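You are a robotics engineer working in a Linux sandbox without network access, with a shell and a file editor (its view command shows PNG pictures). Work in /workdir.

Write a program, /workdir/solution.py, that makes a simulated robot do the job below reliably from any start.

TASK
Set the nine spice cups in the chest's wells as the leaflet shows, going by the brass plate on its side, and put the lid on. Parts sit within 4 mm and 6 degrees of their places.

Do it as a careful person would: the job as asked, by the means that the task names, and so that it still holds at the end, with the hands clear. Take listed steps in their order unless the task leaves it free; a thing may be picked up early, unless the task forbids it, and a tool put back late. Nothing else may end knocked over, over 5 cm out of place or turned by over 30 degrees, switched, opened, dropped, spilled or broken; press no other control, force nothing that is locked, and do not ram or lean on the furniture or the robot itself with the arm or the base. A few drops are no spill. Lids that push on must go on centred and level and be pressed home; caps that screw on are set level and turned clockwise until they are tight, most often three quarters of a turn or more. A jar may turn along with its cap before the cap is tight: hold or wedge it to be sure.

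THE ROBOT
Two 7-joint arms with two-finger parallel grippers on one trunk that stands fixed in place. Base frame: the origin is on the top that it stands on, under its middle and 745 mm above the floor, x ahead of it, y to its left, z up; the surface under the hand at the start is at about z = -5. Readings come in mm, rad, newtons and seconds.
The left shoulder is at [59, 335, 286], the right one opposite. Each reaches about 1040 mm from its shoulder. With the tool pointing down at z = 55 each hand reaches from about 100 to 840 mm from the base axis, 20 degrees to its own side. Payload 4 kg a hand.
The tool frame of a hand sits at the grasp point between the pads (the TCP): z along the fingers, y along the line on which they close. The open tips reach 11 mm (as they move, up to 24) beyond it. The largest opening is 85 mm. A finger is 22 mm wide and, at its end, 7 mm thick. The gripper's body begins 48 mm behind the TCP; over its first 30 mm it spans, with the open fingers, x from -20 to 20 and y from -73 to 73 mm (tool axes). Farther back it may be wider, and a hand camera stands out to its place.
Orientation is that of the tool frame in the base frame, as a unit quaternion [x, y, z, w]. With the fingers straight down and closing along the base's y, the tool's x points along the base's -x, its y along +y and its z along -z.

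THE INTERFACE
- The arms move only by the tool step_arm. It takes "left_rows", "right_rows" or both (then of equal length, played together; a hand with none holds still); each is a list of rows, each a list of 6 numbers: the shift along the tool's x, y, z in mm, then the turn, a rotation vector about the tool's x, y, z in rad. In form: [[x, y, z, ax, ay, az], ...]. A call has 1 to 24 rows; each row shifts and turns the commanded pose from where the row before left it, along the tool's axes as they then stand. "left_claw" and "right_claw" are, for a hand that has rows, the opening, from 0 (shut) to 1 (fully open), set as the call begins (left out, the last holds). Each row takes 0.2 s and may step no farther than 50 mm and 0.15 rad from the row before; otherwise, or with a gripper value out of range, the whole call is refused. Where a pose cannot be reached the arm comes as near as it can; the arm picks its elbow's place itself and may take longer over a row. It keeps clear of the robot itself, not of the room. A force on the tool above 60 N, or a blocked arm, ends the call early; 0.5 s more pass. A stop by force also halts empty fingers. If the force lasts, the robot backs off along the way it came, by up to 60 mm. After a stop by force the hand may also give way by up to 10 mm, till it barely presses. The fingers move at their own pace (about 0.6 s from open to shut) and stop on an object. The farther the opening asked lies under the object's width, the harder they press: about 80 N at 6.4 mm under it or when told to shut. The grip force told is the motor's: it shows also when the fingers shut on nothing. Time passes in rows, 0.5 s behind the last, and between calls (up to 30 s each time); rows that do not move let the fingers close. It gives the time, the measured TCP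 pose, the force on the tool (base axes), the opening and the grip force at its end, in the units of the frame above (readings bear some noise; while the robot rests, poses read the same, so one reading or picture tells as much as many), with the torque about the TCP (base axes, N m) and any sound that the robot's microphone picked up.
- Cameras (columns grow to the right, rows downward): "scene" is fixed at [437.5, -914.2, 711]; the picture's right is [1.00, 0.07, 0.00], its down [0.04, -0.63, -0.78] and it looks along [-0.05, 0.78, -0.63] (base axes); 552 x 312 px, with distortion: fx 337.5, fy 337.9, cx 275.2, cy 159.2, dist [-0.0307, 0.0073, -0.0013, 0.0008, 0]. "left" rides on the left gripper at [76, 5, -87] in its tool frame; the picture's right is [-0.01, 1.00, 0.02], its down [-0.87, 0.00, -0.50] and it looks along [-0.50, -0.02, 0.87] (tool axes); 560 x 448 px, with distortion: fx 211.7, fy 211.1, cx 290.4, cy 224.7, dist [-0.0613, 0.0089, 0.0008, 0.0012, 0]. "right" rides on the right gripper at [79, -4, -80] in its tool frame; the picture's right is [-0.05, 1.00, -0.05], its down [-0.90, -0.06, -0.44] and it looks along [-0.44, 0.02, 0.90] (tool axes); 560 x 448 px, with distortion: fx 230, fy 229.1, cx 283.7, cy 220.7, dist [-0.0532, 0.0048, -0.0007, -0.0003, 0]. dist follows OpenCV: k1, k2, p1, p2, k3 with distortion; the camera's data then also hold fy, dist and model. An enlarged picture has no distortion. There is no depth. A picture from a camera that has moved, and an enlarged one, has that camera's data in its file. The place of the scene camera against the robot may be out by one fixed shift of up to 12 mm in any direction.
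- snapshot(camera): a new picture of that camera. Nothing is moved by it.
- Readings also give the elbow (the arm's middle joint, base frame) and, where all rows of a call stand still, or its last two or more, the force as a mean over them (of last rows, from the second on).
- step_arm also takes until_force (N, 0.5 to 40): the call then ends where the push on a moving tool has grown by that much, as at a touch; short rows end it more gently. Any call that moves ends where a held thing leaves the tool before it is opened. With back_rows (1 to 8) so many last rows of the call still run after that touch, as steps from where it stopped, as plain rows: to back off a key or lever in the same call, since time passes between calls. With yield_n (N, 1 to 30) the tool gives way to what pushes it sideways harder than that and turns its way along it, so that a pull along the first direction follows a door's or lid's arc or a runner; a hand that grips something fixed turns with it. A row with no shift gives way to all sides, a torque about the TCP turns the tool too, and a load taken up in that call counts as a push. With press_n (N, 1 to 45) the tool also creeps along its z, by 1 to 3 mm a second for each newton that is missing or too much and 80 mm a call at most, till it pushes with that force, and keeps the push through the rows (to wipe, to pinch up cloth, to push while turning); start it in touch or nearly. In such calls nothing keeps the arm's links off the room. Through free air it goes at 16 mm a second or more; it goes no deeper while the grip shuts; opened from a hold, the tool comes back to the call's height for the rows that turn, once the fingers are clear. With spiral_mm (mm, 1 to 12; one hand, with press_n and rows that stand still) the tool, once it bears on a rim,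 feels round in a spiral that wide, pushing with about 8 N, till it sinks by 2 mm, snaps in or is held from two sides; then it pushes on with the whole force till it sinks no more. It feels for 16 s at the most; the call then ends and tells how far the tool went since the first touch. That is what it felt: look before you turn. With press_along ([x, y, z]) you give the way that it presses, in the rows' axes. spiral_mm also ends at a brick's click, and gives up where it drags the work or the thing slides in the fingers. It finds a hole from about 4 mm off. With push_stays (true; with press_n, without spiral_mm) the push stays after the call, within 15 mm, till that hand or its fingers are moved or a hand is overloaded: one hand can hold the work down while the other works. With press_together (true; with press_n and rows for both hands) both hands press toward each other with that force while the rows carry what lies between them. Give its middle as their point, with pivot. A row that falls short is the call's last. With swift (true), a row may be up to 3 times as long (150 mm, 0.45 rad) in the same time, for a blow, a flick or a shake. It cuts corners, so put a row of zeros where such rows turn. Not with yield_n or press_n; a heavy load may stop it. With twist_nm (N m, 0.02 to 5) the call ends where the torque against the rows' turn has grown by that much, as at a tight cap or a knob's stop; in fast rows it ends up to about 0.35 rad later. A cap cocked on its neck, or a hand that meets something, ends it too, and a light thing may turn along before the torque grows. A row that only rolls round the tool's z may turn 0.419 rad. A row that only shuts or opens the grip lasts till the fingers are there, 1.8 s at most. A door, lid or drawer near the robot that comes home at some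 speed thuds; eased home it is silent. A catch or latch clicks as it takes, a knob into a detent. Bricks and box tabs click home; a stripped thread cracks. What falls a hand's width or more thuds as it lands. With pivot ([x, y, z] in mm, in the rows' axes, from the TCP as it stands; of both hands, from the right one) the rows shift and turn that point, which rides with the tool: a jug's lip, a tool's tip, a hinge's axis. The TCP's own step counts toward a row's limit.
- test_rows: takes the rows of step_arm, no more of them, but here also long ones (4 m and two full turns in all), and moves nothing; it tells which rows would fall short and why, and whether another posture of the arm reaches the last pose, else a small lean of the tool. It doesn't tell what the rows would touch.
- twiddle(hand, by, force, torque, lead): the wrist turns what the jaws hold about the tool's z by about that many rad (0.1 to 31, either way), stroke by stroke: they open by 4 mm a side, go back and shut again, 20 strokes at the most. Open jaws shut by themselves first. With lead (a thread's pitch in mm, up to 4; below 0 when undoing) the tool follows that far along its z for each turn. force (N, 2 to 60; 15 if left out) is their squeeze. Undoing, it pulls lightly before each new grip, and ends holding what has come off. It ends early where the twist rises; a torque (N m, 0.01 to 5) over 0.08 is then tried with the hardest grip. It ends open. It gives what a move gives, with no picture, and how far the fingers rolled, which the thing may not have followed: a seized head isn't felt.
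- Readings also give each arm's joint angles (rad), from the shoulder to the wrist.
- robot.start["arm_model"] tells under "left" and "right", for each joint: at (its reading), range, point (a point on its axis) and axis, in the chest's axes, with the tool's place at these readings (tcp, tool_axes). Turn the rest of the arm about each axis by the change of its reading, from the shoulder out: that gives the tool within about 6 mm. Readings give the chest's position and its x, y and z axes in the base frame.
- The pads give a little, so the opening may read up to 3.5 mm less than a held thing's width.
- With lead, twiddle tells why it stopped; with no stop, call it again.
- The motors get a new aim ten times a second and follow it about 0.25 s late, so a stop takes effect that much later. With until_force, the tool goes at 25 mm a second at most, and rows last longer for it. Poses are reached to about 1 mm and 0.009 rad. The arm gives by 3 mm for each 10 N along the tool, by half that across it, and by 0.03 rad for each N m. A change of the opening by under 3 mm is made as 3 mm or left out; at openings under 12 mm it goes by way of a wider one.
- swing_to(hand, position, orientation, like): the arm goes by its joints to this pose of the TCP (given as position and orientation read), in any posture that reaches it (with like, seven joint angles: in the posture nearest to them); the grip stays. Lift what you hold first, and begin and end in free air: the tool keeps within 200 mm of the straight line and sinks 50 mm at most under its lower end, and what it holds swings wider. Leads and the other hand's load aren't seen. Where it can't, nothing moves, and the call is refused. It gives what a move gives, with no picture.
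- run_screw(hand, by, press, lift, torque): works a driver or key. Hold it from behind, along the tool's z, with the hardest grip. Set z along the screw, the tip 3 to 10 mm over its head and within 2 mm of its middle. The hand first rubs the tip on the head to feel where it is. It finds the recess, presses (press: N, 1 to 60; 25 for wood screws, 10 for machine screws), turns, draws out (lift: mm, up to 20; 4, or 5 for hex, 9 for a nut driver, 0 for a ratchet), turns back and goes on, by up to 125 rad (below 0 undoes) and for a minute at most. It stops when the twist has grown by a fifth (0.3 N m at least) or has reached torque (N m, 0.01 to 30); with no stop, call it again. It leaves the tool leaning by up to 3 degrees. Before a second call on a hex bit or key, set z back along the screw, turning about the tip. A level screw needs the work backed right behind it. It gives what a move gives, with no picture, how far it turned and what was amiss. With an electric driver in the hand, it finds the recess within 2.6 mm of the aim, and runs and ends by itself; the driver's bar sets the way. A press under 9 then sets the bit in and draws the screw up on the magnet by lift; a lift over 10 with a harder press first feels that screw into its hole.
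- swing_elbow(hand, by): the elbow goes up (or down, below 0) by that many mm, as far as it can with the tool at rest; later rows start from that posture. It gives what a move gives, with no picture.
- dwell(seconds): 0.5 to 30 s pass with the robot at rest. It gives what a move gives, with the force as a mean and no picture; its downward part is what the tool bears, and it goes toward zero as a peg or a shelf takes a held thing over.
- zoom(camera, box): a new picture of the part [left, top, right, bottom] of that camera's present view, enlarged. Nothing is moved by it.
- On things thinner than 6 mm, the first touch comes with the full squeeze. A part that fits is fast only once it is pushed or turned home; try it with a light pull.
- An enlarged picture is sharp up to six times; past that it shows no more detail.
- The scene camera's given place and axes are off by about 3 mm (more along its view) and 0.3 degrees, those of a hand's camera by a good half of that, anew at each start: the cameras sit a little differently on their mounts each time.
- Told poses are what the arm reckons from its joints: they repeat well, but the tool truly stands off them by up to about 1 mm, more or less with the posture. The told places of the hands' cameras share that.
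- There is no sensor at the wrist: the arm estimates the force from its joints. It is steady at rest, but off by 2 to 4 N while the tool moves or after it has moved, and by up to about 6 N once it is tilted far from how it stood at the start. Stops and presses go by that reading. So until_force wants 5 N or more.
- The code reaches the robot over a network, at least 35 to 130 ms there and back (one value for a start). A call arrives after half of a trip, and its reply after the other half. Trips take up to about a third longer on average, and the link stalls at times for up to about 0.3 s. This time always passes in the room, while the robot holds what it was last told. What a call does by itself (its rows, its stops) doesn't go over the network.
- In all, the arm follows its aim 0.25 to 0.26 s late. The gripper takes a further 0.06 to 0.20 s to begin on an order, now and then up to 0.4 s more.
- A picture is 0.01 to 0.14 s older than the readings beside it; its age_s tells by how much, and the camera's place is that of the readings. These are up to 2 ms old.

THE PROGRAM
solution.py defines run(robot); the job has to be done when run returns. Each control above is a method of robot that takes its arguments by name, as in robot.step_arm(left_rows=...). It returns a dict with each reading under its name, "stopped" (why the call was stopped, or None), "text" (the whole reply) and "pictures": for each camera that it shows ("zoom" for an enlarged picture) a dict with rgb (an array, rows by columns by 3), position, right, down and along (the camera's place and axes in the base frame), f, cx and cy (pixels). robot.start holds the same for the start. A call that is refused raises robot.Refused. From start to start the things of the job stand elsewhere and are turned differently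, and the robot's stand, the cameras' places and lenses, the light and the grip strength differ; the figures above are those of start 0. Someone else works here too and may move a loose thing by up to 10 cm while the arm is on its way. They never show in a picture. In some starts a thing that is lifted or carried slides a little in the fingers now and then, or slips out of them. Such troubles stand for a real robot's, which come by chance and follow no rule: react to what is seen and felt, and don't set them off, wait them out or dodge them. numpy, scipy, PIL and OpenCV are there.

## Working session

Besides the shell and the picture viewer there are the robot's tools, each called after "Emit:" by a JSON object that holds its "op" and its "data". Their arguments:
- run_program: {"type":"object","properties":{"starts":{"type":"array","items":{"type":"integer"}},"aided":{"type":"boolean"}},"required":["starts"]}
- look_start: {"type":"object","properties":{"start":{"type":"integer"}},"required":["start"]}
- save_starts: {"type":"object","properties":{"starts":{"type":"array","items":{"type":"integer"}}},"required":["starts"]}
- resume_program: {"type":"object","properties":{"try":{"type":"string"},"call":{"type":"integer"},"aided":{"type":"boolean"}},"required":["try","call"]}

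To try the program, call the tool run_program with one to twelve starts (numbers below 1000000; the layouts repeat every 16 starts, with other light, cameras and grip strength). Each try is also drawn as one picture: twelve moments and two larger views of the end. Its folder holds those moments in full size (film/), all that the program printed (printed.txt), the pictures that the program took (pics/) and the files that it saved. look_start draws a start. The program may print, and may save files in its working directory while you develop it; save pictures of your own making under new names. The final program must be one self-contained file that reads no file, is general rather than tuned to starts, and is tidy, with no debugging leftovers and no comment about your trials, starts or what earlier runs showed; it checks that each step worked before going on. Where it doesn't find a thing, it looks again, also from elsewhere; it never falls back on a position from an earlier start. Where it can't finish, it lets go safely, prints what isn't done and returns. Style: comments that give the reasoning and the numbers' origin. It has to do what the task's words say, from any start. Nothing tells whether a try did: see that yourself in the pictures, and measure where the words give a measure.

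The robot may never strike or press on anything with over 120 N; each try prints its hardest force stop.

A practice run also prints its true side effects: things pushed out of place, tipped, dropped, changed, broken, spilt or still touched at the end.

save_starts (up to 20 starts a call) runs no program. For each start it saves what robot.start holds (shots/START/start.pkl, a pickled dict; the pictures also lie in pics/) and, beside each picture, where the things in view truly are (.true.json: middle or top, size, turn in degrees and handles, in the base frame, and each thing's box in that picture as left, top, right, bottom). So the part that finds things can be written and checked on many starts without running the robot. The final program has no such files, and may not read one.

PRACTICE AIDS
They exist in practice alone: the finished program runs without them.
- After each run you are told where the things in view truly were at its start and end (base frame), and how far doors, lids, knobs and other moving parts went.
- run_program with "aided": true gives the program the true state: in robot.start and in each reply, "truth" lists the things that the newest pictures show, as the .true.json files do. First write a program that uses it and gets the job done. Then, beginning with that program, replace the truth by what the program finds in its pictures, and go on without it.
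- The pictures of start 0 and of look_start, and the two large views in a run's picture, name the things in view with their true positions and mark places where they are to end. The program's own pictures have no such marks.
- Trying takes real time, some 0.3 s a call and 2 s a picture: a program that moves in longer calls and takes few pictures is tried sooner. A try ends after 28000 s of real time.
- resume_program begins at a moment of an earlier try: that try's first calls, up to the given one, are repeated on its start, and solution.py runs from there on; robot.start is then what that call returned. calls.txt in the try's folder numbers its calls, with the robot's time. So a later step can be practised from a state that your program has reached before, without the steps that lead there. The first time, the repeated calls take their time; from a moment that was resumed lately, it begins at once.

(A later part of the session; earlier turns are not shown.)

```bash
cd /workdir && cat src/e_arm.py src/f_bench.py
```

```text
# ---------------------------------------------------------------------------------- the arms

class Arm:
    """One arm and its camera: what it can reach, and moves that are checked against the readings."""

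    def __init__(self, robot, name, readings):
        self.robot, self.name, self.readings = robot, name, readings
        self.side = 1 if name == "left" else -1
        model = robot.start["arm_model"][name]
        joints = np.vstack([model["point"], model["tcp"]]) + robot.start["chest position"]
        self.shoulder = np.r_[joints[0, :2], joints[1, 2]]
        self.upper, self.fore, self.hand = norm(np.diff(joints[1::2], axis=0))
        self.eye = self.tool.local(robot.start["pictures"][name]["position"])
        self.mount = np.zeros(6)
        self.rest = None       # the pose in which it waits while the other arm works
        self.held = None

    def read(self, key):
        return np.array(self.readings[f"{self.name}_{key}"])

    @property
    def tool(self):
        return Frame(self.read("position"), Rotation.from_quat(self.read("orientation")).as_matrix())

    @property
    def pose(self):
        tool = self.tool
        return self.unwound(np.r_[tool.origin, tool.yaw, np.arctan2(-tool.axes[2, 0], -tool.axes[2, 2])])

    @property
    def load(self):
        """Balls round the fingers and round what they hold."""
        hull = self.tool.local(np.concatenate(self.held.bodies())[::4]) if self.held else np.zeros((0, 3))
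        return np.concatenate([FINGERS, stack(*hull.T, 8)])

    @property
    def twisted(self):
        """A sweep close round the shoulder can leave the upper arm or the wrist half a turn out, and so near a stop."""
        return any(abs(self.read("joint angles")[[2, 4]]) > [1.6, 2.2])

    def to_wrist(self, pose):
        return pose[..., :3] - self.hand * tool_axes(pose)[..., 2] - self.shoulder

    def unwound(self, pose):
        """The same pose, with the yaw that needs no full turn of the last joint."""
        roll = pose[..., 3] - bearing(self.to_wrist(pose)) - np.pi
        return pose + stack(0, 0, 0, wrap(roll) - roll, 0)

    def polar(self, outward, distance, z, roll, tilt):
        """A pose by its bearing (toward the arm's own side) and distance from the shoulder."""
        way = self.side * outward
        return stack(self.shoulder[0] + distance * np.cos(way), self.shoulder[1] + distance * np.sin(way), z,
                     way + np.pi + roll, tilt)

    def posture(self, pose):
        """With the elbow up: its bend, the wrist's bend, the last joint's roll and the elbow's place."""
        wrist = self.to_wrist(pose)
        way, far = bearing(wrist), norm(wrist)
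        bend = np.arccos(np.clip((far ** 2 - self.upper ** 2 - self.fore ** 2) / (2 * self.upper * self.fore), -1, 1))
        rise = np.arcsin(wrist[..., 2] / far) + np.arctan2(self.fore * np.sin(bend), self.upper + self.fore * np.cos(bend))
        elbow = self.upper * (np.cos(rise)[..., None] * heading(way) + np.sin(rise)[..., None] * UP)
        flex = np.arccos(np.clip((unit(wrist - elbow) * tool_axes(pose)[..., 2]).sum(-1), -1, 1))
        return bend, flex, pose[..., 3] - way - np.pi, self.shoulder + elbow

    def slack(self, pose):
        """The least margin to the joints' stops (2.53, 2.04 and 3.05 in the arm's model) and to a straight elbow or wrist."""
        bend, flex, roll, elbow = self.posture(pose)
        wrist = self.to_wrist(pose)
        # If the hand bent up past the forearm's line and came back another way, the wrist would be half a turn out.
        droop = (np.cross(heading(bearing(wrist) + np.pi / 2), unit(self.shoulder + wrist - elbow)) * tool_axes(pose)[..., 2]).sum(-1)
        return np.min([2.49 - bend, (bend - 0.3) / 2, 2.0 - flex, 2 * droop, (2.8 - abs(roll)) / 2], axis=0)

    def balls(self, pose):
        """Middles and radii of balls round the forearm, the wrist and hand, and the load."""
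        own = np.concatenate([WRIST, self.load])
        elbow, wrist = self.posture(pose)[3], self.shoulder + self.to_wrist(pose)
        forearm = np.linspace(elbow, wrist, 4, endpoint=False, axis=-2)
        return np.concatenate([forearm, on_tool(pose, own[:, :3])], -2), np.r_[[60] * 4, own[:, 3]]

    def send(self, control, **arguments):
        """Makes a call that moves the arm; it may end early only at a touch that it was asked to feel for."""
        before = self.tool
        try:
            reply = control(**arguments)
        except self.robot.Refused as refusal:
            raise Setback(f"the {self.name} arm refused a move: {refusal}") from refusal
        self.readings.update(reply)
        if self.held:
            self.held.frame = self.held.frame.carried(before, self.tool)
            if "left the tool" in reply["text"] or self.read("finger_force") < 2:
                self.held = None
                raise Setback("it slipped out of the fingers")
        if reply["stopped"] and not (reply["stopped"].count("as was asked") and "until_force" in arguments):
            raise Setback(f"the {self.name} arm was stopped: {reply['stopped']}")
        return reply

    def step(self, rows, **options):
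        """Tells whether a touch ended the rows."""
        reply = self.send(self.robot.step_arm, **{f"{self.name}_rows": np.array(rows, float).tolist()}, **options)
        if "out of reach" in reply["text"]:
            raise Setback(f"the {self.name} arm cannot reach so far")
        return bool(reply["stopped"])

    def play(self, frames, **options):
        """Steps the tool through the frames. Each call starts from the measured place, so errors don't add up."""
        for first in range(0, len(frames), 24):
            way = [self.tool, *frames[first:first + 24]]
            rows = [np.r_[a.local(b.origin), Rotation.from_matrix(a.axes.T @ b.axes).as_rotvec()]
                    for a, b in zip(way, way[1:])]
            if self.step(rows, **options):
                return True
        return False

    def move(self, stops):
        """Goes through the poses by straight lines: at 200 mm a second, or 120 with a load."""
        poses, pace = [self.pose], 24 if self.held else 40
        for stop in stops:
            change = stop - poses[-1]
            rows = int(max(norm(change[:3]) / pace, norm(change[3:]) / 0.125)) + 1
            poses.extend(np.linspace(poses[-1], stop, rows + 1)[1:])
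        self.play([tool_frame(pose) for pose in poses[1:]])
        # The elbow sags sideways over long moves, which eats into the last joint's range.
        if norm(self.read("elbow") - self.posture(self.pose)[3]) > 45:
            self.send(self.robot.swing_elbow, hand=self.name, by=80)

    def glide(self, goal, pace=20, **options):
        """Goes straight to a nearby frame. Tells whether a touch stopped it."""
        tool = self.tool
        change = np.r_[tool.local(goal.origin), Rotation.from_matrix(tool.axes.T @ goal.axes).as_rotvec()]
        rows = int(max(norm(change[:3]) / pace, norm(change[3:]) / 0.08)) + 1
        return self.play([tool.stepped(change * (row + 1) / rows) for row in range(rows)], **options)

    def rise(self, by, pace=20, **options):
        return self.glide(self.tool.lifted(by), pace, **options)

    def settle(self, goal, **options):
        """Glides to the frame, and once or twice more if it lands over 1 mm off."""
        for _ in range(3):
            if self.glide(goal, **options):
                raise Setback("something was in the way")
            if norm(self.tool.origin - goal.origin) < 1.2 and abs(self.tool.axes - goal.axes).max() < 0.007:
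                return

    def swing(self, pose):
        """Goes to the pose by the joints, into the elbow-up posture that all plans assume."""
        bend, flex, roll, elbow = self.posture(pose)
        way, upper = bearing(self.to_wrist(pose)), elbow - self.shoulder
        like = [-self.side * way, np.arctan2(upper @ heading(way), upper[2]), 0, bend, 0, flex, -self.side * roll]
        self.send(self.robot.swing_to, hand=self.name, position=pose[:3].tolist(), like=np.array(like).tolist(),
                  orientation=Rotation.from_matrix(tool_axes(pose)).as_quat().tolist())

    def jaws(self, gap):
        self.step(np.zeros((1, 6)), **{f"{self.name}_claw": float(np.clip(gap / MAX_GAP, 0, 1))})

    def grasp(self, part):
        self.jaws(part.width - part.squeeze)
        if self.read("finger_force") < 5 or abs(self.read("finger_gap") - part.width) > 4.5:
            self.jaws(part.width + 12)
            raise Setback("the fingers did not close on it")
        self.held = part

    def release(self):
        part, self.held = self.held, None
        self.jaws(part.width + 8)

    def view(self, reply, camera):
        return View(reply["pictures"][camera], self.name, self.tool, self.read("finger_gap"), self.mount)

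    def snapshot(self):
        """A picture without exposure and colour cast: most of what lies before the robot is the grey table."""
        view = self.view(self.robot.snapshot(camera=self.name), self.name)
        view.rgb *= WHITE / view.brightest(grid(np.arange(120, 560, 15), np.arange(-560, 660, 15), [0]))
        return view

    def zoom(self, wide, points):
        """An enlargement round the points, with the colours of the wide view just taken."""
        left, top, right, bottom = box = wide.box(points)
        view = self.view(self.robot.zoom(camera=self.name, box=box), "zoom")
        view.rgb *= wide.rgb[top:bottom, left:right].mean((0, 1)) / view.rgb.mean((0, 1))
        return view


# ---------------------------------------------------------------------------------- getting about

class Part:
    """A thing to be set. Each kind tells its outline, its hulls, how it is gripped and how it may lie after a fall."""

    def __init__(self, frame):
        self.frame, self.seated = frame, False
        self.tried = []    # the hand's yaws in earlier attempts

    @property
    def width(self):
        return 2 * self.radius * self.frame.scale

    @property
    def centre(self):
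        return self.frame.base(self.middle)

    @property
    def extent(self):
        return norm(self.hulls[0] - self.middle).max() * self.frame.scale

    def bodies(self):
        return [self.frame.base(hull) for hull in self.hulls]

    def spread(self, shift, lean):
        """What a fit may change; the turn of a round thing cannot be seen."""
        return [shift, shift, shift, lean, lean, 0.05 * (self.symmetry > 1), 0]

    def seated_outline(self, eye):
        outline = self.outline(eye)
        return outline[outline[:, 2] + self.seat[2] > CHEST_TOP]

    def levelled(self):
        """Its frame if it is turned upright about the place where it is gripped."""
        grip = self.frame.base(self.pads_above * UP)
        return Frame.upright(grip, grip[2] - self.pads_above * self.frame.scale, self.frame.yaw, self.frame.scale)

    def target(self, chest):
        """Its frame when it is seated, turned no more than it has to be."""
        yaw = self.frame.yaw + wrap(chest.yaw - self.frame.yaw, self.symmetry)
        return Frame(chest.base(self.seat), turn(yaw * UP), chest.scale)

    def take_seat(self, frame, chest):
        """Counts it as seated if, at this frame, no point of it is farther from its place than the task allows."""
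        self.frame = frame
        self.seated = max(norm(frame.base(hull) - self.target(chest).base(hull)).max() for hull in self.hulls) < 4
        return self.seated


class Cup(Part):
    outline, silhouette = staticmethod(cup_outline), staticmethod(functools.partial(cup_outline, bare=True))
    hulls, middle, symmetry = [drum(CUP_RADIUS + 1, 0, CUP_HEIGHT)], CUP_HEIGHT / 2 * UP, YAWS[1] / 15
    # The pads must end above the chest's top when the cup is in; 5 mm of squeeze are about 20 to 35 N.
    radius, pads_above, squeeze = CUP_RADIUS, CHEST_TOP - WELL_FLOOR + 2.5, 5.0
    attitudes, rocks, cell = leans(90, 15), [*0.35 * circle(4), [np.pi, 0, 0]], 3.0

    def __init__(self, frame, colour):
        super().__init__(frame)
        self.colour, self.spot = colour, frame.origin
        self.name = self.seat = None

    @property
    def rim(self):
        return self.frame.base(CUP_HEIGHT * UP)


class Lid(Part):
    name, seat = "the lid", LEDGE * UP
    outline = silhouette = staticmethod(lid_outline)
    hulls = [grid((LID_INSIDE - 2, HALF_SIDE + 2), np.linspace(-1, 1, 5) * (HALF_SIDE + 2), (0, LID_TOP)) @ turn(yaw * UP)
             for yaw in np.arange(4) * np.pi / 2]
    middle, symmetry = LID_TOP / 2 * UP, np.pi / 2
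    # The brass knob takes the full grip, which the lid's weight needs.
    radius, pads_above, squeeze = KNOB_RADIUS, LID_TOP + 2, 8.0
    attitudes = [lean @ turn(np.radians(yaw) * UP) for lean in leans(21, 7) for yaw in range(0, 90, 5)]
    rocks, cell = 0.07 * circle(4), 5.0


class Bench:
    """What is known of the table and the things on it, and how the arms get about among them."""

    def __init__(self, robot):
        readings = dict(robot.start)
        self.arms = [Arm(robot, name, readings) for name in HANDS]
        self.table, self.scale = -5.0, 1.0    # as the task tells it, until both are measured on the chest
        self.chest = self.lid = self.sheet = None
        self.cups = []

    def other(self, arm):
        return self.arms[arm is self.arms[0]]

    def room(self, arm, poses):
        """The arm's clearance from the leaflet and the robot, and that of its wrist over the cups."""
        middles, radii = arm.balls(poses)
        other = self.other(arm)
        posts = [*MAST, (*arm.shoulder[:2], 55, 350), (*other.shoulder[:2], 60, 750)]
        gaps = [np.hypot(np.maximum(norm(middles[..., :2] - [x, y]) - radius, 0), np.maximum(middles[..., 2] - top, 0))
                for x, y, radius, top in posts]
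        gaps += [norm(middles - middle) - radius
                 for middle, radius in zip(*other.balls(other.pose if other.rest is None else other.rest))]
        if self.sheet:
            # All that is behind the leaflet's face counts as solid, for its stand.
            outside = self.sheet.local(middles) - np.clip(self.sheet.local(middles), [-0.5, 0, -1], [0.5, SHEET_HEIGHT, 0])
            gaps.append(self.sheet.scale * norm(outside))
        gaps.append(middles[..., 2] - self.table - CUP_HEIGHT * self.scale)
        gaps[-1][..., -len(arm.load):] = np.inf
        return (np.min(gaps, 0) - radii).min(-1)

    def outside(self, points):
        """How far the points lie outside the polygon round all that is known to stand on the table."""
        corners = square(HALF_SIDE, 0, 2, 1)[0]
        known = [*(arm.shoulder for arm in self.arms), *(place for cup in self.cups for place in (cup.spot, cup.rim)),
                 *self.chest.base(corners), *self.lid.frame.base(corners), *self.sheet.base(grid([-0.5, 0.5], [0], [0]))]
        sides = ConvexHull(np.array(known)[:, :2]).equations
        return (points[..., :2] @ sides[:, :2].T + sides[:, 2]).max(-1)

    def uncovered(self, points):
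        """Which of the points are not over the chest, the lid or the robot's feet."""
        free = np.all([abs(thing.local(points)[:, :2]).max(1) > HALF_SIDE for thing in (self.chest, self.lid.frame)], 0)
        for x, y, *_ in (MAST[0], *(arm.shoulder for arm in self.arms)):
            free &= norm(points[:, :2] - [x, y]) > 65
        return free

    def beyond(self, arm, poses):
        """How far the hand ventures where a wall may be: past the leaflet's top, or 100 mm outside all that stands here."""
        if not self.sheet:
            return np.zeros(poses.shape[:-1])
        middles = on_tool(poses, WRIST[:, :3])
        past = (middles - self.sheet.base([0, SHEET_HEIGHT, 0]))[..., :2] @ unit(self.sheet.axes[:2, 1])
        return np.maximum((np.maximum(past, self.outside(middles) - 100) + WRIST[:, 3]).max(-1), 0)

    def strain(self, arm, poses, margin=3):
        """A cost for being near the joints' stops or near things; infinite where a pose will not do."""
        slack, room = arm.slack(poses), self.room(arm, poses)
        cost = 10 * np.maximum(0.25 - slack, 0) + 40 / np.maximum(room, 1) + self.beyond(arm, poses) / 15
        return np.where((slack > 0) & (room > margin), cost, np.inf)

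    def route(self, arm, goal):
        """The stops of the shortest way, straight or by one detour, that keeps 30 mm clear or as clear as its ends."""
        start = arm.pose
        ends = np.array([start, goal])
        least_room, least_slack = min(30, *self.room(arm, ends) - 1), min(0.05, *arm.slack(ends) - 0.01)
        farthest = self.beyond(arm, ends).max() + 10

        def faults(way):
            return (np.maximum(least_room - self.room(arm, way), 0) + 400 * np.maximum(least_slack - arm.slack(way), 0)
                    + np.maximum(self.beyond(arm, way) - farthest, 0) / 4).max(-1)

        if faults(np.linspace(start, goal, 30)) == 0:
            return [goal]
        aside = np.arange(-280, 281, 56)
        detours = grid(aside, aside, (0, 60, 150), (0, 0.5, 1))
        vias = start + detours[:, 3:] * (goal - start)
        vias[:, :3] = np.r_[ends[:, :2].mean(0), ends[:, 2].max()] + detours[:, :3]
        fault = np.maximum(*(faults(np.linspace(end, vias, 14, axis=1)) for end in ends))
        best = np.argmin(50 * fault + norm(vias[:, None, :3] - ends[:, :3]).sum(1) + detours[:, 2])
        if fault[best] > max(least_room / 2, 5):
            raise Setback(f"there is no clear way for the {arm.name} arm")
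        return [vias[best], goal]

    def travel(self, arm, goal):
        """Takes the hand to a pose above the things, once the other arm is out of the way."""
        other = self.other(arm)
        if other.rest is not None and norm(other.pose - other.rest) > 15:
            other.move(self.route(other, other.rest))
        arm.move(self.route(arm, goal))
        if arm.twisted and not arm.held:
            # Where the upper arm stands upright, it can be turned back without the hand moving.
            pivots = arm.polar(*grid(np.radians(np.arange(-80, 81, 10)), [290], [300], (-1.5, 0, 1.5), [0]).T)
            pivot = pivots[np.argmin(self.strain(arm, pivots, 20) + norm(pivots - goal) / 100)]
            arm.move(self.route(arm, pivot))
            arm.swing(pivot)
            arm.move(self.route(arm, goal))
        if norm(arm.pose - goal) > 20:
            raise Setback(f"the {arm.name} hand did not arrive")

    def choose_rests(self):
        """Gives each arm a place to wait, folded up and away from the chest, and takes it there."""
        for arm in self.arms:
            poses = arm.polar(*grid(np.radians(np.arange(-30, 81, 10)), (290, 340), (200, 300), (-1.5, 0, 1.5), [0]).T)
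            cost = (self.strain(arm, poses, 20) + np.maximum(450 - norm(poses[:, :2] - self.chest.origin[:2]), 0) / 50
                    + 0.1 * abs(poses[:, 3] - arm.pose[3]))
            self.travel(arm, poses[cost.argmin()])
            arm.rest = poses[cost.argmin()]

    def look(self, arms, target, distance, tilt=-0.2, yaw=None, dislike=lambda ways: 0):
        """Brings the best placed of the arms to see the target; gives that arm and its view.

        The pose is as near to the wished one as can be; `dislike` adds a cost for directions from the target.
        """
        # 12 degrees in from the tool's z lies halfway between the picture's upper edge and the fingers.
        sight = np.array([-np.sin(0.21), 0, np.cos(0.21)])
        yaws, tilts, stretch = grid(YAWS[::2], np.arange(-0.8, 0.71, 0.15), (1, 1.2, 1.45)).T
        axes = tool_axes(stack(0, 0, 0, yaws, tilts))
        places = target - distance * stretch[:, None] * (axes @ sight)
        options = []
        for arm in arms:
            poses = arm.unwound(np.column_stack([places - axes @ arm.eye, yaws, tilts]))
            turned = 0.2 * abs(poses[:, 3] - arm.pose[3]) if yaw is None else 1.5 * wrap(yaws - yaw) ** 2
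            cost = self.strain(arm, poses, 25) + 8 * (tilts - tilt) ** 2 + turned + 3 * (stretch - 1) + dislike(-axes @ sight)
            cost[poses[:, 2] < self.table + 115] = np.inf    # the fingertips stay over the lid's knob, even on the chest
            options.append((cost.min() + norm(poses[cost.argmin(), :3] - arm.tool.origin) / 400, arm, poses[cost.argmin()]))
        cost, arm, pose = min(options, key=lambda option: option[0])
        if np.isinf(cost):
            raise Setback("no camera can get a view of it")
        self.travel(arm, pose)
        return arm, arm.snapshot()
```

```bash
cd /workdir && cat src/g_survey.py
```

```text
# ---------------------------------------------------------------------------------- finding the things

class Survey(Bench):
    """Finds the things, and finds them again."""

    def __init__(self, robot):
        super().__init__(robot)
        self.overviews, self.lookouts = [], list(LOOKOUTS)
        # The last joints start near one of their stops; the first lookout is on that same side.
        self.senses = [-arm.side * np.sign(arm.read("joint angles")[6]) for arm in self.arms]

    def look_round(self, sought):
        """Adds a picture from each hand at its next lookout."""
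        if not self.lookouts:
            raise Setback(f"{sought} could not be found")
        outward, distance, roll, tilt = self.lookouts.pop(0)
        for arm, sense in sorted(zip(self.arms, self.senses), key=lambda pair: abs(pair[0].tool.origin[1])):
            pose = arm.polar(outward, distance, LOOKOUT_HEIGHT, sense * roll, tilt)
            if self.overviews:
                self.travel(arm, pose)
                self.overviews.append(arm.snapshot())
            else:
                arm.swing(pose)
        self.overviews = self.overviews or [arm.snapshot() for arm in self.arms]

    def set_mount(self, arm, mount):
        arm.mount = mount
        for view in self.overviews:
            if view.hand == arm.name:
                view.remount(mount)

    def place_camera(self, arm):
        """Finds where the camera truly sits on the hand from where it sees the pads. Tells whether that worked."""
        views = [view.unmasked() for view in self.overviews if view.hand == arm.name]
        tool = Frame(np.zeros(3), np.eye(3))
        for view in views:
            view.camera = view.told.carried(view.tool, tool)
        spread = [3, 3, 3, 0, 0, 0, 0]
        pads, share = best_of(fit(views, pad_outline, fit([view], pad_outline, tool, spread, (5, 2))[0], spread, (2, 1))
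                              for view in views)
        note('pads', pads.origin, share)
        self.set_mount(arm, np.r_[-pads.origin, 0, 0, 0])
        return share > 0.65

    def find_large_things(self):
        for arm in self.arms:
            out = (arm.tool.origin - arm.shoulder)[:2]
            above = arm.shoulder[:2] + unit(out) * min(norm(out), 480)    # so high up, the hand reaches no farther
            arm.glide(Frame([*above, LOOKOUT_HEIGHT], arm.tool.axes), 40, **{f"{arm.name}_claw": 1.0})
        self.look_round("")
        while not self.sheet:
            self.look_round("the chest, its lid or the leaflet")
            if not all([self.place_camera(arm) for arm in self.arms]):
                continue
            (chest, chest_score), (lid, lid_score) = (
                seek_square(self.overviews, REACH, self.table, (0.92, 1, 1.08), hollow) for hollow in (False, True))
            sheet, sheet_score = seek_leaflet(self.overviews, self.table)
            note('coarse', chest_score, lid_score, sheet_score)
            if chest_score > 0.55 and lid_score > 0.35 and sheet_score > 0.55:
                self.chest, self.lid, self.sheet = chest, Lid(lid), sheet

    def chest_shape(self, eye):
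        return chest_outline(eye, [k for k, cup in enumerate(self.cups) if cup.seated])

    def fit_chest(self, views):
        """The chest as these views show it, and whether it is still there."""
        chest, share = fit(views, self.chest_shape, self.chest, [4, 4, 0, 0, 0, 0.03, 0], (6, 3, 1.5))
        note('chest', chest, chest.origin - self.chest.origin, share); check('chest', chest)
        return chest, share > 0.55

    def measure_chest(self):
        """Measures the chest, its size, the table's height and one camera's turn together, and finds the brass plate.

        The camera's error turns and leans with the hand while the chest stays, so the hand looks from three sides.
        """
        for arm in sorted(self.arms, key=lambda arm: norm(arm.shoulder - self.chest.origin)):
            onward, middle = -np.sign(arm.posture(arm.pose)[2] + 1e-3), bearing(self.chest.origin - arm.shoulder) + np.pi
            views = []
            for distance, tilt, roll in ((320, 0.2, -2.0), (260, -0.55, 0), (260, 0.1, 2.0)):
                _, wide = self.look([arm], self.chest.base(CHEST_TOP * UP), distance, tilt, middle + onward * roll)
                views.append(arm.zoom(wide, self.chest.base(square(HALF_SIDE + 8, LEDGE, 2, 1)[0])))
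            self.chest, _ = seek_square(views, around(self.chest.origin, 200), self.table, np.arange(0.88, 1.13, 0.04), False)
            spread = [5, 5, 5, 0, 0, 0.05, 0.04]
            chest, _ = best_of(fit(views, self.chest_shape, self.chest.stepped([0] * 6 + [growth]), spread, (8, 4, 2))
                               for growth in (-0.04, 0, 0.04))
            chest, share = fit(views, self.chest_shape, chest, spread, (3, 1.5, 1), calibrate=True)
            brass = brassiness(views, chest)
            note('chest', chest, chest.scale, share, brass, views[0].mount)
            if share > 0.7 and brass.max() > 0.05 + 2 * np.sort(brass)[-2]:
                self.chest = chest.stepped([0, 0, 0, 0, 0, brass.argmax() * np.pi / 2])
                self.table, self.scale = chest.origin[2], chest.scale
                self.set_mount(arm, views[0].mount)
                self.sheet, _ = fit_leaflet(self.overviews, self.sheet, self.table)
                return
        raise Setback("the chest's wells and brass plate could not be made out")

    def read_leaflet(self):
        """The colours that the leaflet shows for the nine wells."""
        u, v, half = PLAN[:3]
        corners = self.sheet.base(square(1.3 * half, 0, 2, 1)[0] + [u, v, 0])
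        for distance, tilt in ((300, 0.3), (260, -0.2), (340, -0.6)):
            arm, wide = self.look(self.arms, corners.mean(0), distance, tilt, bearing(self.sheet.axes[:, 1]) + np.pi * (tilt < 0))
            colours, share = plan_colours(arm.zoom(wide, corners), self.sheet)
            note('plan', share)
            if share > 0.8 and wide.shows(corners).all():
                return colours
        raise Setback("the leaflet could not be read")

    def rims(self, views, area):
        """Where the views show rings like the rim of a cup on the open table, the clearest first."""
        rims = seek_rings(views, area, self.table + CUP_HEIGHT * self.scale, (CUP_RADIUS - 0.4) * self.scale)
        return rims[self.uncovered(rims)]

    def fit_standing_cup(self, view, ring):
        """The cup that shows this ring, be it the rim or, on the same line of sight, the edge of the spice."""
        sight = (ring - view.camera.origin) / (view.camera.origin - ring)[2]
        return best_of(fit([view], cup_outline, Frame.upright(ring + sight * lower * self.scale, self.table, 0, self.scale),
                           [4, 4, 1.5, 0, 0, 0, 0], (3, 1.5)) for lower in (0, CUP_HEIGHT - CUP_FILL))

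    def inspect(self, rims, least):
        """Goes to see these rings enlarged, and yields a Cup for each that shows at `least` that share of one's outline."""
        while rims:
            # The wall hides the spice unless the cup is seen steeply; one view serves those within 30 degrees.
            first = max(rims, key=lambda rim: rim[1])
            group = [rim for rim in rims if norm(rim - first) < 230]
            arm, wide = self.look(self.arms, (np.min(group, 0) + np.max(group, 0)) / 2, 330)
            steep = [rim is first or (wide.shows(rim + 50 * circle(8)).all()
                                      and unit(wide.camera.origin - rim)[2] > np.cos(np.radians(30))) for rim in rims]
            for rim in itertools.compress(rims, steep):
                view = arm.zoom(wide, rim + self.scale * drum(55, -CUP_HEIGHT, -20))
                rings = [ring for ring in self.rims([view], around(rim, 70)) if norm(ring - rim) < 20]
                frame, share = best_of(self.fit_standing_cup(view, ring) for ring in (rim, *rings))
                note('inspect', rim, frame.origin, share)
                if share > least and mouth_up(view, frame):
                    yield Cup(frame, spice_colour(view, frame))
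            rims = [rim for rim, done in zip(rims, steep) if not done]

    def find_cups(self):
        tried = np.zeros((0, 3))
        while True:
            rims = [rim for rim in self.rims(self.overviews, REACH) if (norm(tried - rim) < 6).sum() < 2
                    and all(norm(cup.rim - rim) > 1.5 * CUP_RADIUS for cup in self.cups)]
            rims = rims[:len(WELLS) - len(self.cups) + bool(len(tried))]
            tried = np.vstack([tried, *rims])
            for cup in self.inspect(rims, 0.5):
                if all(norm(cup.rim - known.rim) > 1.5 * CUP_RADIUS for known in self.cups):
                    self.cups.append(cup)
                if len(self.cups) == len(WELLS):
                    return
            self.look_round(f"{len(WELLS) - len(self.cups)} of the cups")

    def survey(self):
        self.find_large_things()
        self.choose_rests()
        self.measure_chest()
        plan = self.read_leaflet()
        self.find_cups()
        self.cups = [self.cups[index] for index in pair_colours(plan, [cup.colour for cup in self.cups])]
        for index, cup in enumerate(self.cups):
            cup.name, cup.seat = f"cup {index + 1}", WELLS[index] + WELL_FLOOR * UP
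        self.plan = plan; compare(self)

    def find_standing_cup(self, cup, place):
        """Tells whether the cup stands near this place. Other cups that turn up at new places are noted, too."""
        _, wide = self.look(self.arms, place, 330)
        rims = [rim for rim in self.rims([wide], around(place, 170))
                if all(norm(other.rim - rim) > 12 for other in self.cups if other is not cup)]
        loose, found = [each for each in self.cups if not each.seated], False
        for seen in self.inspect(rims[:2], 0.65):
            # The same spice reads alike to within 0.2 from view to view.
            difference = norm(shades([each.colour for each in loose]) - shades(seen.colour))
            note('colour', difference)
            if difference.min() < 0.25:
                loose[difference.argmin()].frame = seen.frame
                found |= loose[difference.argmin()] is cup
        return found

    def find_flat_lid(self, place):
        """Tells whether the lid lies flat on the table near this place."""
        arm, wide = self.look(self.arms, place, 330)
        lid, _ = seek_square([wide], around(place, 260), self.table, [self.scale], True)
        view = arm.zoom(wide, lid.base(square(HALF_SIDE + 15, LID_TOP, 2, 1)[0]))
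        frame, share = fit([view], lid_outline, lid, [6, 6, 1.5, 0, 0, 0.06, 0], (10, 4, 2))
        note('lid', frame, share); check(self.lid, frame)
        if share > 0.8:
            self.lid.frame = frame
        return share > 0.8

    def find_fallen(self, part, place):
        """Tells whether the part is near this place in any attitude, on the table or on other things."""
        def seen_before(ways):
            return sum(12 * np.exp(-4 * norm(ways - unit(view.camera.origin - place)) ** 2) for view in views)

        def possible(frame):
            """Neither sunk into the table nor, if it is a cup, into another one."""
            nearest = min(norm(cup.centre - frame.base(part.middle)) for cup in self.cups if cup is not part)
            lowest = frame.base(np.concatenate(part.hulls))[:, 2].min()
            return lowest > self.table - 2 * part.cell and (nearest > 1.5 * CUP_RADIUS or part is self.lid)

        arms, views = self.arms, []
        for _ in range(3):
            arm, wide = self.look(arms, place + part.middle, 300 + part.extent / 3, dislike=seen_before)
            arms, views = [arm], [*views, arm.zoom(wide, place + part.middle + (125 + part.extent) * circle(8))]
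        guesses = list(filter(possible, seek_fallen(views, part, place, 130)[:300]))
        frame, share = fit_fallen(views, part, guesses[:24], possible)
        note('found', frame, share); check(part, frame)
        if share < 0.75:
            return False
        part.frame = frame
        if part is not self.lid:
            _, wide = self.look(arms, part.centre, 280, dislike=lambda ways: -40 * abs(ways @ frame.axes[:, 2]))
            view = arm.zoom(wide, part.centre + 50 * circle(8))
            part.frame, _ = fit_fallen([*views, view], part, [frame], possible)
            if not mouth_up(view, part.frame):
                part.frame = part.frame.rocked(part.middle, [np.pi, 0, 0])
            note('final', part.frame, _); check(part, part.frame)
        return True

    def find_again(self, part):
        """Looks for the part where it was last, and then farther and farther off."""
        last = np.r_[part.centre[:2], self.table]
        rings = [sorted(last + radius * circle(count), key=self.outside) for radius, count in ((0, 1), (190, 6), (50, 3), (360, 12))]
        for place in (place for ring in rings for place in ring if self.outside(place) < 150):
            with contextlib.suppress(Setback):    # not every place can be got at
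                in_order = self.find_flat_lid(place) if part is self.lid else self.find_standing_cup(part, place)
                if in_order or self.find_fallen(part, place):
                    return
        raise Setback(f"{part.name} could not be found again")
```

```bash
cd /workdir && cat src/h_job.py
```

```text
# ---------------------------------------------------------------------------------- setting the parts

class Job(Survey):
    @property
    def lift(self):
        """The height over the table at which parts are carried."""
        return (WELL_FLOOR + CUP_HEIGHT) * self.scale + HEADROOM

    def walls(self, part):
        """Points round all that may be in the way of the fingers when they are at this part."""
        cups = [cup.frame.base(drum(CUP_RADIUS, 0, CUP_HEIGHT)) for cup in self.cups if cup is not part]
        return np.concatenate([*cups, self.chest.base(square(HALF_SIDE, CHEST_TOP, 30, 1)[0]),
                               *(self.lid.frame.base(square(half, LID_TOP, 30, 1)[0]) for half in [HALF_SIDE] * (part is not self.lid))])

    def grip_cost(self, arm, part, poses, spare):
        """The cost of going straight down to each of the poses, with the jaws `spare` mm wider than the part."""
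        gap, walls = part.width + spare, self.walls(part)
        tips = on_tool(poses, np.array([[side, 0, tip_reach(gap)] for side in (11, -11)]))
        off = walls - tips.mean(-2, keepdims=True)
        ahead = heading(poses[..., 3, None])
        # A finger is 22 mm wide and 8 mm thick; a leaning one overhangs its tip.
        outside = stack(abs((off * ahead).sum(-1)) - 11 - 12 * abs(poses[..., 4:]),
                        abs((off * np.cross(UP, ahead)).sum(-1)) - gap / 2 - 8)
        room = norm(np.maximum(outside, 0)) + np.minimum(outside.max(-1), 0)
        room = np.where(walls[:, 2] > tips[..., 2].min(-1, keepdims=True) - 1, room, 30).min(-1)
        strain = np.maximum(self.strain(arm, poses), self.strain(arm, raised(poses, self.lift)))
        repeated = sum(abs(wrap(poses[..., 3] - yaw)) < 0.4 for yaw in part.tried)
        return np.where(room > 1, strain + 20 / np.clip(room, 1, 30) + 4 * abs(poses[..., 4]) + repeated, np.inf)

    def grips(self, arm, part, frame, spare):
        """The poses, by tilt and yaw, that hold the part upright at this frame, and their costs."""
        poses = stack(0, 0, 0, frame.yaw + YAWS, TILTS[:, None])
        # The part's axis passes the pads 7 mm from their ends; their lower corner stays at the height allowed.
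        drop = 7 * np.cos(poses[..., 4:]) + 11 * abs(np.sin(poses[..., 4:]))
        poses = self.holding(arm, part, frame.base(part.pads_above * UP) + drop * UP, poses[..., 3], poses[..., 4])
        return poses, self.grip_cost(arm, part, poses, spare)

    @staticmethod
    def holding(arm, part, point, yaw, tilt):
        """The poses that have this point of the part between the pads, 7 mm from their ends."""
        poses = stack(*np.moveaxis(point, -1, 0), yaw, tilt)
        poses[..., :3] -= (tip_reach(part.width) - 7) * tool_axes(poses)[..., 2]
        return arm.unwound(poses)

    def plan_move(self, arm, part, spare):
        """The cost for this arm to take the part and set it, and its poses for both."""
        picks, pick_cost = self.grips(arm, part, part.levelled(), spare)
        places, place_cost = self.grips(arm, part, part.target(self.chest), 8)
        turning = abs(picks[:, :, None, 3] - arm.pose[3]) + abs(picks[:, :, None, 3] - places[:, None, :, 3])
        cost = pick_cost[:, :, None] + place_cost[:, None] + 0.3 * turning
        cost[:, abs(wrap(YAWS[:, None] - YAWS, part.symmetry)) > 0.01] = np.inf
        tilt, first, second = np.unravel_index(cost.argmin(), cost.shape)
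        return cost.min(), picks[tilt, first], places[tilt, second]

    def free_spots(self, arm, cup):
        """The three places on the table, not far from the cup's well, where this arm has the most room."""
        spots = level_map(REACH, self.table, 30).reshape(-1, 3)
        spots = spots[self.uncovered(spots) & (self.outside(spots) < 0)]
        above = arm.unwound(stack(*(spots + 150 * UP).T, bearing(arm.shoulder - spots), 0))
        room = norm(spots[:, None, :2] - self.walls(cup)[:, :2]).min(1), self.room(arm, above), 250 * arm.slack(above)
        return spots[np.argsort(norm(spots - self.chest.base(cup.seat)) / 10 - np.min(room, 0))[:3]]

    def plan_righting(self, arm, cup, spare):
        """The same for standing a fallen cup on a free spot. The jaws close across its axis, and the hand tilts it up."""
        axis = cup.frame.axes[:, 2]
        yaws, tilts = grid(bearing(axis) + YAWS[::2], np.radians(np.arange(-55, 31, 5))).T
        picks = self.holding(arm, cup, cup.centre + 10 * axis * axis[2], yaws, tilts)
        pick_cost = self.grip_cost(arm, cup, picks, spare)
        across = abs(heading(yaws + np.pi / 2) @ axis) < 0.1
        lean = np.arctan2(heading(yaws) @ axis, axis[2])
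        spots = self.free_spots(arm, cup)[:, None] + 30 * UP

        @functools.cache
        def settings(degrees):
            poses = self.holding(arm, cup, spots, YAWS[::2], np.radians(degrees)).reshape(-1, 5)
            return poses, self.grip_cost(arm, cup, poses, 8)

        # With 20 degrees of lean left, a cup settles by itself. The hand tilts by a quarter turn at the most;
        # where that is not enough, the cup is first laid on its side.
        options = [(np.inf, None, None)]
        for k, left in itertools.product(np.flatnonzero(across & (pick_cost < np.inf)), np.radians([0, 20, 90, 110])):
            places, cost = settings(round(np.degrees(tilts[k] + lean[k] - np.clip(lean[k], -left, left))))
            cost = cost + pick_cost[k] + 0.3 * abs(places[:, 3] - picks[k, 3]) + 15 * left
            options.append((cost.min(), picks[k], places[cost.argmin()]))
        return min(options, key=lambda option: option[0])

    def choose(self, planner, part):
        """The cheapest plan: arm, spare opening of the jaws, and poses. The jaws open less only where room is short."""
        for spare in (16, 6):
            plans = [planner(arm, part, spare) for arm in self.arms]
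            arm, (cost, pick, place) = min(zip(self.arms, plans), key=lambda pair: pair[1][0])
            note('plan', [p[0] for p in plans], arm.name, pick, place)
            if np.isfinite(cost):
                part.tried += [pick[3], place[3]]
                return arm, spare, pick, place
        raise Setback("neither hand can take it and set it")

    @staticmethod
    def close_up(arm, *bodies):
        wide = arm.snapshot()
        return wide, arm.zoom(wide, np.concatenate(bodies)[:, None] + 10 * circle(4))

    def fetch(self, arm, part, spare, pick, planned):
        """Takes the part, after a last look from just above it. The pose `pick` suits it at the frame `planned`."""
        self.travel(arm, raised(pick, self.lift))
        arm.jaws(part.width + spare)
        _, view = self.close_up(arm, *part.bodies())
        frame, share = fit([view], part.outline, part.frame, part.spread(4, 0), (6, 3, 1.5))
        note('hover', frame, frame.origin - part.frame.origin, share); check(part, frame)
        if share < 0.58 or norm(frame.origin - part.frame.origin) > 8:
            raise Setback("it is no longer where it was")
        # The two arms disagree on heights by a few mm; what counts now is where this one sees the table.
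        if frame.lean < 0.01 and abs(frame.origin[2] - self.table) < 4 and norm(frame.origin - self.chest.origin) > HALF_SIDE:
            self.chest = self.chest.lifted(frame.origin[2] - self.chest.origin[2])
        part.frame, grip = frame, tool_frame(pick).carried(planned, frame)
        arm.glide(grip.lifted(36))
        arm.settle(grip, until_force=TOUCH)
        arm.grasp(part)
        arm.glide(Frame(grip.origin + self.lift * UP, tool_axes(pick)))

    def stand_up(self, cup):
        arm, spare, pick, place = self.choose(self.plan_righting, cup)
        self.fetch(arm, cup, spare, pick, cup.frame)
        arm.rise(10)    # a cup on its edge reaches lower
        self.travel(arm, raised(place, self.lift + 10))
        self.clear_hands()

    def measure(self, arm, part):
        """Measures the held part and the chest in the same pictures. Gives the tool's frame that seats the part."""
        views = self.close_up(arm, *part.bodies(), *map(part.target(self.chest).base, part.hulls))
        frame, share = best_of(fit(views[1:], part.outline, part.frame.lifted(slide), part.spread(3, 0.04), (5, 2.5, 1.2))
                               for slide in (0, -7, -14, 7))
        note('part', frame, frame.origin - part.frame.origin, share); check(part, frame)
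        if share < 0.6:
            raise Setback("it could not be made out between the fingers")
        part.frame = frame
        chest, there = self.fit_chest([view.without(part.bodies()) for view in views])
        if not there:
            raise Setback("the chest is no longer where it stood")
        self.chest = chest
        return arm.tool.carried(frame, part.target(chest))

    def insert(self, arm, part):
        """Lowers the held part into its seat, measuring from above the cups and again from just over the chest."""
        depth = (CHEST_TOP - part.seat[2]) * self.scale
        home = self.measure(arm, part)
        arm.glide(home.lifted(arm.tool.origin[2] - home.origin[2]))
        arm.settle(home.lifted(depth + 8), until_force=TOUCH)
        for _ in range(4):
            home = self.measure(arm, part)
            arm.settle(home.lifted(depth + 4))
            arm.glide(home.lifted(-2), 3, until_force=TOUCH)
            note('depth', arm.tool.origin - home.origin)
            # Past the middle of the way in it can no longer be caught on an edge.
            if arm.tool.origin[2] < home.origin[2] + 0.4 * depth:
                return
            arm.rise(home.origin[2] + depth + 8 - arm.tool.origin[2])
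        raise Setback("it would not go in")

    def let_go(self, arm, part, height):
        """Opens the jaws and makes sure, before the hand leaves, that the part stays behind in its seat."""
        arm.release()
        for _ in range(3):
            # A cup that has slid down the pads can catch on one by its rim; sinking to the height of the grip frees it.
            slide = arm.tool.origin[2] - part.target(self.chest).origin[2] - height
            if slide > 2:
                arm.rise(-slide, until_force=TOUCH)
            arm.rise(10)
            wide, view = self.close_up(arm, *part.bodies())
            chest, _ = self.fit_chest([wide.without(part.bodies())])
            spread = part.spread(2, 0.02 * (part is self.lid))
            frame, share = fit([view], part.seated_outline, part.target(chest), spread, (4, 2, 1.2))
            note('seated', frame, frame.origin - part.target(chest).origin, share); check(part, frame)
            if share > 0.5 and part.take_seat(frame, chest):
                self.chest = chest
                arm.rise(self.lift - 15)
                return
        raise Setback("it does not sit right")

    def move_part(self, part):
        arm, spare, pick, place = self.choose(self.plan_move, part)
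        self.fetch(arm, part, spare, pick, part.levelled())
        height = arm.tool.origin[2] - part.frame.origin[2]
        try:
            self.travel(arm, raised(place, self.lift - part.seat[2] * self.scale))
            self.insert(arm, part)
        except Setback:
            if arm.held:    # the part goes back to where it was, and the chest gets a fresh look
                arm.rise(self.table + self.lift - part.frame.origin[2])
                self.travel(arm, raised(pick, self.lift))
                self.clear_hands()
                self.measure_chest()
            raise
        self.let_go(arm, part, height)

    def clear_hands(self):
        """Sets down gently what a hand still holds, and lifts the hands above the things."""
        for arm in self.arms:
            if arm.held:
                with contextlib.suppress(Setback):
                    arm.rise(self.table - 5 - np.concatenate(arm.held.bodies())[:, 2].min(), 4, until_force=TOUCH)
                    arm.release()
            if arm.tool.origin[2] < self.table + 120:
                arm.rise(self.table + 130 - arm.tool.origin[2])

    def set_part(self, part):
        for attempt in range(8):
            if attempt or part is self.lid:    # so far the lid is known only roughly
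                self.find_again(part)
            try:
                if part is not self.lid and part.frame.lean > 0.25:
                    self.stand_up(part)
                else:
                    self.move_part(part)
            except Setback as setback:
                print(f"Trouble with {part.name}: {setback}.")
                note('SETBACK', str(setback))
                self.clear_hands()
            if part.seated:
                return
        raise Setback(f"{part.name} could not be set")

    def work(self):
        self.survey()
        for part in (*self.cups, self.lid):
            self.set_part(part)
        for arm in self.arms:
            self.travel(arm, arm.rest)


def run(robot):
    job = Job(robot)
    globals()['_job'] = job
    try:
        job.work()
    except Setback as setback:
        print(f"Stopped: {setback}.")
        with contextlib.suppress(Setback):
            job.clear_hands()
    if job.lid and job.lid.seated:
        print("The nine cups are in their wells and the lid is on.")
    else:
        print(f"Not done: {len(WELLS) - sum(cup.seated for cup in job.cups)} of the cups are not in their wells, and the lid is not on.")
```

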